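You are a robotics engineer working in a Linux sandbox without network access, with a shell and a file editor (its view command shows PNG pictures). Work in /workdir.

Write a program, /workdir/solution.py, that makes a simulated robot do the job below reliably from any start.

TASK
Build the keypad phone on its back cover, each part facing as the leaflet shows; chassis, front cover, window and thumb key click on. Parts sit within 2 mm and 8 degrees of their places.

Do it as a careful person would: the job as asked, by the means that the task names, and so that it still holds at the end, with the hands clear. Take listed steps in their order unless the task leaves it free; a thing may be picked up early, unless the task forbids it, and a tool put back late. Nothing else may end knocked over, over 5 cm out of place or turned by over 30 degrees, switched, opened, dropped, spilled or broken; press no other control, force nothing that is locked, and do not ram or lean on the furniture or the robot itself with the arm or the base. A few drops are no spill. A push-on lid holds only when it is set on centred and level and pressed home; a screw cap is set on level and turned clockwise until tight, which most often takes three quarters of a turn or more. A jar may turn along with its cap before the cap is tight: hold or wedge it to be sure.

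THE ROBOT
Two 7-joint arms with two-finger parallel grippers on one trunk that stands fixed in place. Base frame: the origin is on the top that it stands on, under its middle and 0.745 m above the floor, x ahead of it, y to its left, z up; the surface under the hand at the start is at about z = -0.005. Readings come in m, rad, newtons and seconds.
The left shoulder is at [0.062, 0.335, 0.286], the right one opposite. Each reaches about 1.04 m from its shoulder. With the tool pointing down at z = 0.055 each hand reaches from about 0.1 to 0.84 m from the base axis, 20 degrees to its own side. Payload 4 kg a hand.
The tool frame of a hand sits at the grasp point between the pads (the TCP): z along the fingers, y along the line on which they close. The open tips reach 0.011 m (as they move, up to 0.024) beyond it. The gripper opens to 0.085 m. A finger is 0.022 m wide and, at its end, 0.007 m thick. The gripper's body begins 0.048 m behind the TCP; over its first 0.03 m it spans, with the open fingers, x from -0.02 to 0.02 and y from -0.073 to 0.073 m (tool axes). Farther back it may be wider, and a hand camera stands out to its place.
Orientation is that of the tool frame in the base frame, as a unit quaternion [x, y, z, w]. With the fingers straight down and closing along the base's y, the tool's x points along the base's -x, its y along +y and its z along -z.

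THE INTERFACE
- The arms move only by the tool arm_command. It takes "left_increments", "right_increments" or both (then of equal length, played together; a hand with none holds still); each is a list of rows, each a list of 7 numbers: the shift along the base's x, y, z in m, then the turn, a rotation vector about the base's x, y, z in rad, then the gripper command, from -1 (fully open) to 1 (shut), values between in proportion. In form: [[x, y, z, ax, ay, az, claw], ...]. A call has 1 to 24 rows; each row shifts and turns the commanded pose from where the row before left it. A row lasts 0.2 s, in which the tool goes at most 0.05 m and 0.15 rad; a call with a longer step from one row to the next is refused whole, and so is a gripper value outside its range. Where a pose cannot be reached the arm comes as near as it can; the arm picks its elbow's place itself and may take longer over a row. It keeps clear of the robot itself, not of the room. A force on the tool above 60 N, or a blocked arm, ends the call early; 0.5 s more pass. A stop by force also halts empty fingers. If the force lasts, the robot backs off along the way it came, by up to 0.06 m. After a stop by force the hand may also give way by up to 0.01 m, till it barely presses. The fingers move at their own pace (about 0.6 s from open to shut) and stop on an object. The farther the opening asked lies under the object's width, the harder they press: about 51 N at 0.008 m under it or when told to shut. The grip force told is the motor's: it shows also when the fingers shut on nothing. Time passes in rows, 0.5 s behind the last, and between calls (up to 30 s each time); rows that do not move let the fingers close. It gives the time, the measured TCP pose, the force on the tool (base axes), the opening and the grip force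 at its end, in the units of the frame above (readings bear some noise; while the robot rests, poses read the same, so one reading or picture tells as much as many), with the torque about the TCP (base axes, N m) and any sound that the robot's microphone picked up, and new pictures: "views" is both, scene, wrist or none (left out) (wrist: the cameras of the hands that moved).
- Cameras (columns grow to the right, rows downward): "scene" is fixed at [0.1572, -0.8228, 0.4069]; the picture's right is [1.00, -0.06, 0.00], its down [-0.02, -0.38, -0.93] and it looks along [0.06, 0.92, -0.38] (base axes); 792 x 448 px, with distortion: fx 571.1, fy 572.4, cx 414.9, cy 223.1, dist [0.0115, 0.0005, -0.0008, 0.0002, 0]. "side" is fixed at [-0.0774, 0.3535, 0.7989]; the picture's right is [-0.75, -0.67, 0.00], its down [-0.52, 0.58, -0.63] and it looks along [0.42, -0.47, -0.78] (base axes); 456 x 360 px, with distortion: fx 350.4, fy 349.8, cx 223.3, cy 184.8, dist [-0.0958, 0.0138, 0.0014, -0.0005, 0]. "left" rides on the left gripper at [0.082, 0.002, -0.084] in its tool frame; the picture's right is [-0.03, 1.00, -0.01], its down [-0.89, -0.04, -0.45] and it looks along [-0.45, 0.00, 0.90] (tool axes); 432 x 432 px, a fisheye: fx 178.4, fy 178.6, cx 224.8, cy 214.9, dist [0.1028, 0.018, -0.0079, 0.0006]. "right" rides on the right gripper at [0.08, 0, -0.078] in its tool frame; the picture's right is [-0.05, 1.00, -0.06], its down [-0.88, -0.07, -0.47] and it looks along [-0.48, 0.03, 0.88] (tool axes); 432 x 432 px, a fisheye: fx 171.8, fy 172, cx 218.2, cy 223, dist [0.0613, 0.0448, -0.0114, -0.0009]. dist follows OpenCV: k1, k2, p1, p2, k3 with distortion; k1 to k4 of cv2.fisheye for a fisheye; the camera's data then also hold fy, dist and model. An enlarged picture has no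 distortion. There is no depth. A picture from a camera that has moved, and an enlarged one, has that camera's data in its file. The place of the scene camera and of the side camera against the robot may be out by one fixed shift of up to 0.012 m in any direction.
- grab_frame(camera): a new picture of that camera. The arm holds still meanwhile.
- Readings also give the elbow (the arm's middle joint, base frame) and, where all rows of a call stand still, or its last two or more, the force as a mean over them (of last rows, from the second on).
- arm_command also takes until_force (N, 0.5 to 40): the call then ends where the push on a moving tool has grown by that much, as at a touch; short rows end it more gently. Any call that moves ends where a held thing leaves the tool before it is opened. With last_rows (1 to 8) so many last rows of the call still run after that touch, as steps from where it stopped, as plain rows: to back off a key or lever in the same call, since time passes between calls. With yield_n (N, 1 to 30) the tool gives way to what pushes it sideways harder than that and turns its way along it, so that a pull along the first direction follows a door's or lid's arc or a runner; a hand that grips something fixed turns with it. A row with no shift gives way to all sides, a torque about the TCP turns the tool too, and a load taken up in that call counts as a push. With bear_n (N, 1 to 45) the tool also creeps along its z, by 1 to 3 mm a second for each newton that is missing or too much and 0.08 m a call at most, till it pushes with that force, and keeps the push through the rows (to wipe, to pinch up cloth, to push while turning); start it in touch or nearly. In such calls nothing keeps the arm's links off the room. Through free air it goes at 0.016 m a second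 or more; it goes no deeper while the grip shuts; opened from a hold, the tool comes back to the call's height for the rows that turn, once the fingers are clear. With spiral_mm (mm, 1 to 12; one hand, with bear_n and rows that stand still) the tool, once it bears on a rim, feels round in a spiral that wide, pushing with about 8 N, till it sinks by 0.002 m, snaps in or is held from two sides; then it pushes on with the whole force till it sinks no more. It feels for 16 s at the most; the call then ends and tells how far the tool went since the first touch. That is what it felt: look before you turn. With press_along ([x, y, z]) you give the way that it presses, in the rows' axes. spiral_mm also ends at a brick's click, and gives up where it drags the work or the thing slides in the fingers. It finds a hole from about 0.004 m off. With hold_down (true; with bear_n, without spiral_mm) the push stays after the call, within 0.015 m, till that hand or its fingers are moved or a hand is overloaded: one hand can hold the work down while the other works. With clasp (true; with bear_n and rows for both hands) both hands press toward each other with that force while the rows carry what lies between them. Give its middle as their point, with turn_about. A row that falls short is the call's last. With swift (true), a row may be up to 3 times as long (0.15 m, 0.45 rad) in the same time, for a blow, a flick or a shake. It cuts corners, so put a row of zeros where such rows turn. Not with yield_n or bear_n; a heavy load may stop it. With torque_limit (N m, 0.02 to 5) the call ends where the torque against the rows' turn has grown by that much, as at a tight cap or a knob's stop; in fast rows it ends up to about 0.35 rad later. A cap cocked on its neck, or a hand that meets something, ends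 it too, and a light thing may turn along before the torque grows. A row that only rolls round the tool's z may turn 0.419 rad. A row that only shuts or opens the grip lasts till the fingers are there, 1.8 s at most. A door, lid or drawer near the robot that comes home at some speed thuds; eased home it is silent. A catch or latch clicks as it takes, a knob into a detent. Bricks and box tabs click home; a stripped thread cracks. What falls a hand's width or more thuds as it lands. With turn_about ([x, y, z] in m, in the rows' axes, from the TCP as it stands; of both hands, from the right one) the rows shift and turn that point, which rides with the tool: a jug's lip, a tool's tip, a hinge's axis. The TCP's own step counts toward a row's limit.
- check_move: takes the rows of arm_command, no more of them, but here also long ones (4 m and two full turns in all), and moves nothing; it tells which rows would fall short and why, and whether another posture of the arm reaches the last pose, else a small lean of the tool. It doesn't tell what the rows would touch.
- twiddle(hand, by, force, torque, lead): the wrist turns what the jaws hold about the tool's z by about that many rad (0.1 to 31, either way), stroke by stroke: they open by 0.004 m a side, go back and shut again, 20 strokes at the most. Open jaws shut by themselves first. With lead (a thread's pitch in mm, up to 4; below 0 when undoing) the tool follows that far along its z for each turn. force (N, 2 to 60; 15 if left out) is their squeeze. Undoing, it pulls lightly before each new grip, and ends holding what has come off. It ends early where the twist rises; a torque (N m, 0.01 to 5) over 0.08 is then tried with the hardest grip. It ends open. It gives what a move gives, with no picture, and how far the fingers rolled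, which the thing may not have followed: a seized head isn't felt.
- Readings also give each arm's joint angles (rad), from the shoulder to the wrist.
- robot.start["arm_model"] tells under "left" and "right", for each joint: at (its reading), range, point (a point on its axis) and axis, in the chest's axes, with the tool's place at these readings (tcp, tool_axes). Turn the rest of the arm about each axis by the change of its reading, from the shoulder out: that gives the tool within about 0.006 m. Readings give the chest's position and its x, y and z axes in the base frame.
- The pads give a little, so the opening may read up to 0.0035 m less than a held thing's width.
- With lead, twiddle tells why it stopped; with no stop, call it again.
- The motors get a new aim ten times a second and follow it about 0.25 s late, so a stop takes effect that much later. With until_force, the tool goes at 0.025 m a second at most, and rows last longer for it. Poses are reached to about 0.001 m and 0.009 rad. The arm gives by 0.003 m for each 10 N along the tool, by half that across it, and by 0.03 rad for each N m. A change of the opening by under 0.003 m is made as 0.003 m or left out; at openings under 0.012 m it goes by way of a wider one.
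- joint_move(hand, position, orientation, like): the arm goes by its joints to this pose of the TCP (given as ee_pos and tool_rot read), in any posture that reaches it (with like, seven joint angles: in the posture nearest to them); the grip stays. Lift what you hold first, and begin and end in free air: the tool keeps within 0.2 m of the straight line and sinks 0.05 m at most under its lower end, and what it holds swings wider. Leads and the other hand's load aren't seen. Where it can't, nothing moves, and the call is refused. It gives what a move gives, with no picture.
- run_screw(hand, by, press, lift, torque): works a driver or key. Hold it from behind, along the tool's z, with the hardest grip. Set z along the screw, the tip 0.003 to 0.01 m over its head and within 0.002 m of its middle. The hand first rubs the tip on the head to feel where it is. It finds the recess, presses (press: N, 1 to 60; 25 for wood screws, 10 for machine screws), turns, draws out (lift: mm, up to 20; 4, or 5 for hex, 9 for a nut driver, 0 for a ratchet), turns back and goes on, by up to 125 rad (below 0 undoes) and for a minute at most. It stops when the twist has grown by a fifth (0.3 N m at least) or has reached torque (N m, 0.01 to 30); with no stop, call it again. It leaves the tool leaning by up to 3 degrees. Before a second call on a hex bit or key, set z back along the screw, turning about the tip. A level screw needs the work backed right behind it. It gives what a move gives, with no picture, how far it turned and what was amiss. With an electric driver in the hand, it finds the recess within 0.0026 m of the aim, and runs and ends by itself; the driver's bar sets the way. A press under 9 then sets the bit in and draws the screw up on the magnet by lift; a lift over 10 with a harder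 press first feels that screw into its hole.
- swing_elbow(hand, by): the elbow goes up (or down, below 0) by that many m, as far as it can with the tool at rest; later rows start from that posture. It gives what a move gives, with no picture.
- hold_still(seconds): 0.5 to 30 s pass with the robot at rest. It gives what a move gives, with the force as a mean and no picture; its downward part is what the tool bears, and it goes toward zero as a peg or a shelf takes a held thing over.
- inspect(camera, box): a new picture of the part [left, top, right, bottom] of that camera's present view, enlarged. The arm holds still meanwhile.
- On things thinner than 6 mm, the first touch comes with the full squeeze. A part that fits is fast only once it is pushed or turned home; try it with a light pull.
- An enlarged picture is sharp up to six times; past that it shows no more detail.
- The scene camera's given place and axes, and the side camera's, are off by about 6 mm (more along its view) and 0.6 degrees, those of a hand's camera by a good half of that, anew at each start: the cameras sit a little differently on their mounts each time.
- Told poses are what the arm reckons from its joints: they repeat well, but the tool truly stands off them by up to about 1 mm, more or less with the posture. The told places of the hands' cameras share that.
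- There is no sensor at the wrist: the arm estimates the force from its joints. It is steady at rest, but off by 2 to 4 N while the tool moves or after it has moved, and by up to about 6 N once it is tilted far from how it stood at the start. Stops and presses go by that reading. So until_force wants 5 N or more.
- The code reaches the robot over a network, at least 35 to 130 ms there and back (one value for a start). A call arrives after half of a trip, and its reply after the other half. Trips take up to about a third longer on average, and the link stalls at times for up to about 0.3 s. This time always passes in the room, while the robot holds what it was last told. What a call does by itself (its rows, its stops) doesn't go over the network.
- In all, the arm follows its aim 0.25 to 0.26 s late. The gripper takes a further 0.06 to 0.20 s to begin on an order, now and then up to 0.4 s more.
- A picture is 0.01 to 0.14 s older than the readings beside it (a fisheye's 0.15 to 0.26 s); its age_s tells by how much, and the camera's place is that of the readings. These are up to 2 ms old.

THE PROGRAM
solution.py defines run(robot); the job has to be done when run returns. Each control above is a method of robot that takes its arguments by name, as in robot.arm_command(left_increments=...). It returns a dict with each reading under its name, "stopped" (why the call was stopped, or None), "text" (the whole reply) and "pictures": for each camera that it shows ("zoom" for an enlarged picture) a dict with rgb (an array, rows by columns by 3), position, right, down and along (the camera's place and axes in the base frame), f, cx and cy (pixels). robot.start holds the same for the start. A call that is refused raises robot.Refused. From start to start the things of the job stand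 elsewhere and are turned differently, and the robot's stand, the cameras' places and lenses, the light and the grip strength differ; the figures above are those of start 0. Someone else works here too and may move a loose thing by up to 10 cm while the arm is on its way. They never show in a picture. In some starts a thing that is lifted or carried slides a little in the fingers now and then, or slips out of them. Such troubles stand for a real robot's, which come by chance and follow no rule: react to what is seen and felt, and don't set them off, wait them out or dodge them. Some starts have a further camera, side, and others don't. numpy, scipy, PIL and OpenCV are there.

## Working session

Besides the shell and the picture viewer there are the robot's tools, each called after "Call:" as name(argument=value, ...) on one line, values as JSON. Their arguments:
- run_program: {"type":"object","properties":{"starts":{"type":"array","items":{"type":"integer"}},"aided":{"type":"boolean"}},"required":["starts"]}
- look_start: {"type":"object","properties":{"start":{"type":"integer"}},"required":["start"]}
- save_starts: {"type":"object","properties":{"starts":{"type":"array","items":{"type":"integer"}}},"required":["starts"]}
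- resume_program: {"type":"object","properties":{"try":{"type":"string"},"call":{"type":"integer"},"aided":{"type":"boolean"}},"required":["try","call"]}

Start 0 reads:
time_s: 0.0
left_ee_pos: [0.5392, 0.0628, 0.3381]
left_tool_rot: [0.001, 1.0, 0.001, 0.0]
left_ft_force: [0.0, 0.0, 0.0]
left_wrist_torque: [0.0, 0.0, 0.0]
left_finger_gap: 0.0853
left_grip_force: 0.1
left_joint angles: [0.344, 0.62, -0.367, 0.93, 0.211, 1.623, 2.51]
left_elbow: [0.2898, 0.2539, 0.6302]
right_ee_pos: [0.4503, -0.3037, 0.3069]
right_tool_rot: [0.0, 1.0, 0.001, 0.001]
right_ft_force: [0.0, 0.0, 0.0]
right_wrist_torque: [0.0, 0.0, 0.0]
right_finger_gap: 0.0853
right_grip_force: 0.1
right_joint angles: [-0.819, 0.637, -1.522, 1.595, 0.637, 1.52, 2.416]
right_elbow: [0.2189, -0.517, 0.6279]
chest position: [-0.0001, -0.0001, 0.2858]
chest axes: [[1.0, -0.0003, 0.0], [0.0003, 1.0, 0.0], [0.0, 0.0, 1.0]]
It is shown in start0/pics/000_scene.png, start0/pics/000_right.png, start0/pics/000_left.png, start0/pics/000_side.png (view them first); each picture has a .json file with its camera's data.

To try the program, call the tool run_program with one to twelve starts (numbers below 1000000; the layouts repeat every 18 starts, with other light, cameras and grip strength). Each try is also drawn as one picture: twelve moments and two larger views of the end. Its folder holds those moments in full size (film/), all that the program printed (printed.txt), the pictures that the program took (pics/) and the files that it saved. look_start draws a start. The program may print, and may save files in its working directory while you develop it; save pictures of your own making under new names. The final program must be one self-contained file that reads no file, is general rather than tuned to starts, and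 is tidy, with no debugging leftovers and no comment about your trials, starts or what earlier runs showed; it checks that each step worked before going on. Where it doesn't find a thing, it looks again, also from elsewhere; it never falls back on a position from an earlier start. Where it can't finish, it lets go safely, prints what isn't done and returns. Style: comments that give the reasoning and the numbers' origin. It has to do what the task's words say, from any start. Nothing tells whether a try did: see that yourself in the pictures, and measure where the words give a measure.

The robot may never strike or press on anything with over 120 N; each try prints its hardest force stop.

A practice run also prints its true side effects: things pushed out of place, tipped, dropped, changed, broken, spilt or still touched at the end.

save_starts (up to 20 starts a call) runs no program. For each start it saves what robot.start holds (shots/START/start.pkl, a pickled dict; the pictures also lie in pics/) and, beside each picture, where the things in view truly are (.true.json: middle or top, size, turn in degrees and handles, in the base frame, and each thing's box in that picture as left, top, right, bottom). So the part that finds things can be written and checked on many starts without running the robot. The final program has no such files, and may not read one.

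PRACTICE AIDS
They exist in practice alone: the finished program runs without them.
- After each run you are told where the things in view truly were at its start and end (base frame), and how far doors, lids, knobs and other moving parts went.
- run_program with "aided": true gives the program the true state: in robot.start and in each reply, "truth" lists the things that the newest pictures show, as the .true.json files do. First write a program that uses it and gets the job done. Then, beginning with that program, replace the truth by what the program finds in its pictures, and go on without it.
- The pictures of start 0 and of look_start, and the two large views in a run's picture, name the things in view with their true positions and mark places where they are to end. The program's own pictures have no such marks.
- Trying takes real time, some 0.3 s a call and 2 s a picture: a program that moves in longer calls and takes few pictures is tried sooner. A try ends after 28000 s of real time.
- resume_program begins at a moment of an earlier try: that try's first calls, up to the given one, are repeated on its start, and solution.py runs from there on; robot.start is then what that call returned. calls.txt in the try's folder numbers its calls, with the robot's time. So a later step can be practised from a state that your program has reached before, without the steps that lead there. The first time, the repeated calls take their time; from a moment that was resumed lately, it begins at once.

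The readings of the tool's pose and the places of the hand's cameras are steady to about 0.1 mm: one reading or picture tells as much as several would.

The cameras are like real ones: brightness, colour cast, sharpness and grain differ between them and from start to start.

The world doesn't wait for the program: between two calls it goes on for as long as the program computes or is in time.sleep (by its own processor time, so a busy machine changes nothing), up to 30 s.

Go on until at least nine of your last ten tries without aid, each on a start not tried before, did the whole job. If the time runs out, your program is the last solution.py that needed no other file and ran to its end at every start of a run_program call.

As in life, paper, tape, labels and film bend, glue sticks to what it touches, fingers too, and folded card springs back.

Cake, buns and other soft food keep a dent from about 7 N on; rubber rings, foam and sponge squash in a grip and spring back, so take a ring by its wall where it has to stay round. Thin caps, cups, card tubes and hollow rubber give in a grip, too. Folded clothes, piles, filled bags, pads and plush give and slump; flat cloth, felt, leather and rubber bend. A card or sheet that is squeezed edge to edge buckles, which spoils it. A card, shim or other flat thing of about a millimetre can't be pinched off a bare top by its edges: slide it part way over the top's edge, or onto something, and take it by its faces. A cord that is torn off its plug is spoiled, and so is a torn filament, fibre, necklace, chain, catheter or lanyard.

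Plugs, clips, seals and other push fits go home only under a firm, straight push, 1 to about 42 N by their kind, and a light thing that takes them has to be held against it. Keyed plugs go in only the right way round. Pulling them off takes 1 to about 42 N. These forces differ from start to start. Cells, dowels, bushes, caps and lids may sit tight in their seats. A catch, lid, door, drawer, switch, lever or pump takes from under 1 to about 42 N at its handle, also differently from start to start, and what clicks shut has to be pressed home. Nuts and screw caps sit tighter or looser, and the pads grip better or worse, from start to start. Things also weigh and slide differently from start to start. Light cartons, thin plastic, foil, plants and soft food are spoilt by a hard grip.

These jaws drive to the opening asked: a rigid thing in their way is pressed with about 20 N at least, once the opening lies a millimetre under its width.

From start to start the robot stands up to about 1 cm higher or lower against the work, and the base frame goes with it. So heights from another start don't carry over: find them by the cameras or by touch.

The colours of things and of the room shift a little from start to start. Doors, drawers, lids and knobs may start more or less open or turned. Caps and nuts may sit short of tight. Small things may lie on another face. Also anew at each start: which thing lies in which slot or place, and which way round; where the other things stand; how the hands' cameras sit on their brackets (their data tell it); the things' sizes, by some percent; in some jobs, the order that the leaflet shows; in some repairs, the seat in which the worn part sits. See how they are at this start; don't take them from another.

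```bash
cd /workdir && ls -laR . | head -50 && cat start0/pics/*.json && nproc && free -g && python3 -c "import cv2, scipy, numpy; print(cv2.__version__, scipy.__version__, numpy.__version__)"
```

```text
.:
total 16
drwxr-xr-x  4 agent agent 4096 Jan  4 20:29 .
drwxr-xr-x 22 root  root  4096 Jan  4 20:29 ..
drwxr-xr-x  2 agent agent 4096 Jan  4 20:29 pics
drwxr-xr-x  3 agent agent 4096 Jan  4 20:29 start0

./pics:
total 8
drwxr-xr-x 2 agent agent 4096 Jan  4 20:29 .
drwxr-xr-x 4 agent agent 4096 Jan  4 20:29 ..

./start0:
total 12
drwxr-xr-x 3 agent agent 4096 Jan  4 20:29 .
drwxr-xr-x 4 agent agent 4096 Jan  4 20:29 ..
drwxr-xr-x 2 agent agent 4096 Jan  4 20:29 pics

./start0/pics:
total 1400
drwxr-xr-x 2 agent agent   4096 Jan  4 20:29 .
drwxr-xr-x 3 agent agent   4096 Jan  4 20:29 ..
-rw-r--r-- 1 agent agent    272 Jan  1  1970 000_left.json
-rw-r--r-- 1 agent agent 287459 Jan  1  1970 000_left.png
-rw-r--r-- 1 agent agent    276 Jan  1  1970 000_right.json
-rw-r--r-- 1 agent agent 291140 Jan  1  1970 000_right.png
-rw-r--r-- 1 agent agent    275 Jan  1  1970 000_scene.json
-rw-r--r-- 1 agent agent 547712 Jan  1  1970 000_scene.png
-rw-r--r-- 1 agent agent    277 Jan  1  1970 000_side.json
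-rw-r--r-- 1 agent agent 273552 Jan  1  1970 000_side.png
{"position": [0.4567, 0.0621, 0.4219], "right": [0.036, 0.9992, 0.0186], "down": [0.8947, -0.0405, 0.4448], "along": [0.4452, 0.0006, -0.8955], "f": 178.4, "cx": 224.8, "cy": 214.9, "fy": 178.6, "dist": [0.1028, 0.018, -0.0079, 0.0006], "model": "fisheye", "age_s": 0.193}{"position": [0.3705, -0.3042, 0.3854], "right": [0.0527, 0.9968, 0.0608], "down": [0.8778, -0.0753, 0.4731], "along": [0.4761, 0.0283, -0.8789], "f": 171.8, "cx": 218.2, "cy": 223.0, "fy": 172.0, "dist": [0.0613, 0.0448, -0.0114, -0.0009], "model": "fisheye", "age_s": 0.169}{"position": [0.1572, -0.8228, 0.4069], "right": [0.998, -0.0626, 0.0], "down": [-0.0235, -0.3752, -0.9266], "along": [0.058, 0.9248, -0.3759], "f": 571.1, "cx": 414.9, "cy": 223.1, "fy": 572.4, "dist": [0.0115, 0.0005, -0.0008, 0.0002, 0], "model": "radial", "age_s": 0.059}{"position": [-0.0774, 0.3535, 0.7989], "right": [-0.7464, -0.6655, 0.0], "down": [-0.5186, 0.5817, -0.6266], "along": [0.417, -0.4677, -0.7794], "f": 350.4, "cx": 223.3, "cy": 184.8, "fy": 349.8, "dist": [-0.0958, 0.0138, 0.0014, -0.0005, 0], "model": "radial", "age_s": 0.08}2
               total        used        free      shared  buff/cache   available
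Mem:               3           0           3           0           0           3
Swap:              0           0           0
4.12.0 1.16.1 2.3.5
```

View /workdir/start0/pics/000_scene.png

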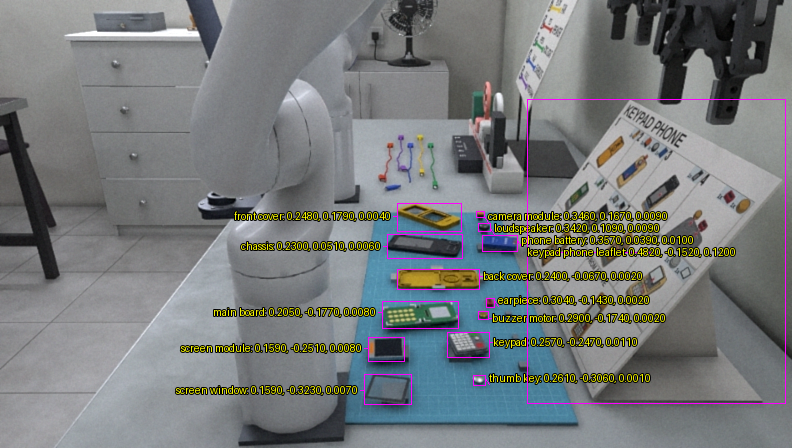

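View /workdir/start0/pics/000_right.png

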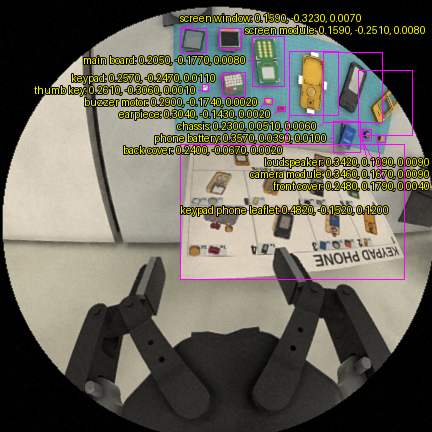

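View /workdir/start0/pics/000_left.png

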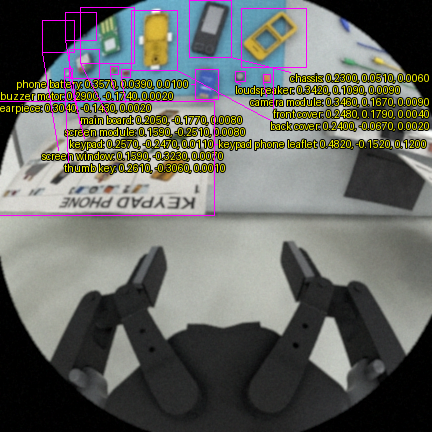

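View /workdir/start0/pics/000_side.png

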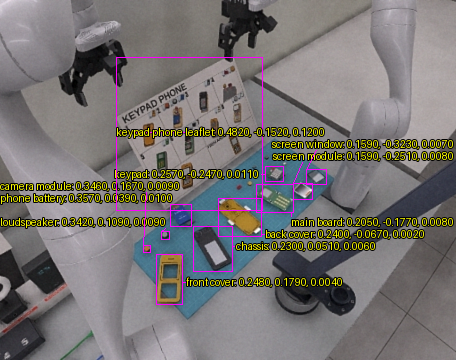

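Call:
save_starts(starts=[0,1,2,3,4,5,6,7,8,9,10,11,12,13,14,15,16,17])

```text
shots/0: start.pkl, pics/000_scene.true.json, pics/000_right.true.json, pics/000_left.true.json, pics/000_side.true.json
shots/1: start.pkl, pics/000_scene.true.json, pics/000_right.true.json, pics/000_left.true.json, pics/000_side.true.json
shots/2: start.pkl, pics/000_scene.true.json, pics/000_right.true.json, pics/000_left.true.json, pics/000_side.true.json
shots/3: start.pkl, pics/000_scene.true.json, pics/000_right.true.json, pics/000_left.true.json, pics/000_side.true.json
shots/4: start.pkl, pics/000_scene.true.json, pics/000_right.true.json, pics/000_left.true.json, pics/000_side.true.json
shots/5: start.pkl, pics/000_scene.true.json, pics/000_right.true.json, pics/000_left.true.json, pics/000_side.true.json
shots/6: start.pkl, pics/000_scene.true.json, pics/000_right.true.json, pics/000_left.true.json, pics/000_side.true.json
shots/7: start.pkl, pics/000_scene.true.json, pics/000_right.true.json, pics/000_left.true.json, pics/000_side.true.json
shots/8: start.pkl, pics/000_scene.true.json, pics/000_right.true.json, pics/000_left.true.json, pics/000_side.true.json
shots/9: start.pkl, pics/000_scene.true.json, pics/000_right.true.json, pics/000_left.true.json, pics/000_side.true.json
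shots/10: start.pkl, pics/000_scene.true.json, pics/000_right.true.json, pics/000_left.true.json, pics/000_side.true.json
shots/11: start.pkl, pics/000_scene.true.json, pics/000_right.true.json, pics/000_left.true.json, pics/000_side.true.json
shots/12: start.pkl, pics/000_scene.true.json, pics/000_right.true.json, pics/000_left.true.json, pics/000_side.true.json
shots/13: start.pkl, pics/000_scene.true.json, pics/000_right.true.json, pics/000_left.true.json, pics/000_side.true.json
shots/14: start.pkl, pics/000_scene.true.json, pics/000_right.true.json, pics/000_left.true.json, pics/000_side.true.json
shots/15: start.pkl, pics/000_scene.true.json, pics/000_right.true.json, pics/000_left.true.json, pics/000_side.true.json
shots/16: start.pkl, pics/000_scene.true.json, pics/000_right.true.json, pics/000_left.true.json, pics/000_side.true.json
shots/17: start.pkl, pics/000_scene.true.json, pics/000_right.true.json, pics/000_left.true.json, pics/000_side.true.json
```

```bash
cd /workdir && ls -R shots | head -40; cat shots/0/pics/*scene.true.json
```

```text
shots:
0
1
10
11
12
13
14
15
16
17
2
3
4
5
6
7
8
9

shots/0:
pics
start.pkl

shots/0/pics:
000_left.json
000_left.png
000_left.true.json
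000_right.json
000_right.png
000_right.true.json
000_scene.json
000_scene.png
000_scene.true.json
000_side.json
000_side.png
000_side.true.json

shots/1:
pics
{"time_s": 0.0, "things": [{"name": "phone battery", "centre": [0.357, 0.039, 0.01], "size": [0.037, 0.055, 0.008], "yaw": -106.0, "tilt": 0, "foot_top_z": [0.006, 0.013], "box": [482, 235, 517, 251]}, {"name": "loudspeaker", "centre": [0.342, 0.109, 0.009], "size": [0.02, 0.02, 0.007], "yaw": -95.0, "tilt": 0, "foot_top_z": [0.006, 0.013], "box": [478, 223, 490, 231]}, {"name": "camera module", "centre": [0.346, 0.167, 0.009], "size": [0.012, 0.012, 0.007], "yaw": -94.0, "tilt": 0, "foot_top_z": [0.006, 0.013], "box": [476, 211, 484, 217]}, {"name": "buzzer motor", "centre": [0.29, -0.174, 0.002], "size": [0.012, 0.012, 0.006], "yaw": -114.0, "tilt": 0, "foot_top_z": [-0.001, 0.005], "box": [478, 311, 488, 319]}, {"name": "earpiece", "centre": [0.304, -0.143, 0.002], "size": [0.014, 0.009, 0.006], "yaw": -92.0, "tilt": 0, "foot_top_z": [-0.001, 0.005], "box": [486, 298, 494, 307]}, {"name": "main board", "centre": [0.205, -0.177, 0.008], "size": [0.045, 0.094, 0.005], "yaw": -84.0, "tilt": 0, "foot_top_z": [0.006, 0.011], "box": [382, 301, 458, 328]}, {"name": "screen module", "centre": [0.159, -0.251, 0.008], "size": [0.039, 0.041, 0.004], "yaw": -90.0, "tilt": 0, "foot_top_z": [0.006, 0.01], "box": [368, 337, 404, 361]}, {"name": "keypad", "centre": [0.257, -0.247, 0.011], "size": [0.041, 0.041, 0.01], "yaw": -81.0, "tilt": 0, "foot_top_z": [0.006, 0.015], "box": [447, 332, 489, 357]}, {"name": "chassis", "centre": [0.23, 0.051, 0.006], "size": [0.053, 0.121, 0.014], "yaw": -109.0, "tilt": 0, "foot_top_z": [-0.001, 0.012], "box": [387, 234, 462, 258]}, {"name": "front cover", "centre": [0.248, 0.179, 0.004], "size":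 [0.053, 0.121, 0.011], "yaw": -137.0, "tilt": 0, "foot_top_z": [-0.001, 0.01], "box": [397, 203, 461, 231]}, {"name": "screen window", "centre": [0.159, -0.323, 0.007], "size": [0.041, 0.043, 0.003], "yaw": -104.0, "tilt": 0, "foot_top_z": [0.006, 0.008], "box": [364, 374, 411, 404]}, {"name": "thumb key", "centre": [0.261, -0.306, 0.001], "size": [0.013, 0.013, 0.005], "yaw": -5.0, "tilt": 0, "foot_top_z": [-0.001, 0.004], "box": [473, 375, 485, 385]}, {"name": "keypad phone leaflet", "centre": [0.482, -0.152, 0.12], "size": [0.396, 0.182, 0.25], "yaw": -94.0, "tilt": 0, "foot_top_z": [-0.005, 0.245], "box": [527, 99, 785, 403]}, {"name": "back cover", "centre": [0.24, -0.067, 0.002], "size": [0.053, 0.121, 0.008], "yaw": -94.0, "tilt": 0, "foot_top_z": [-0.001, 0.006], "box": [397, 269, 479, 289]}]}
```

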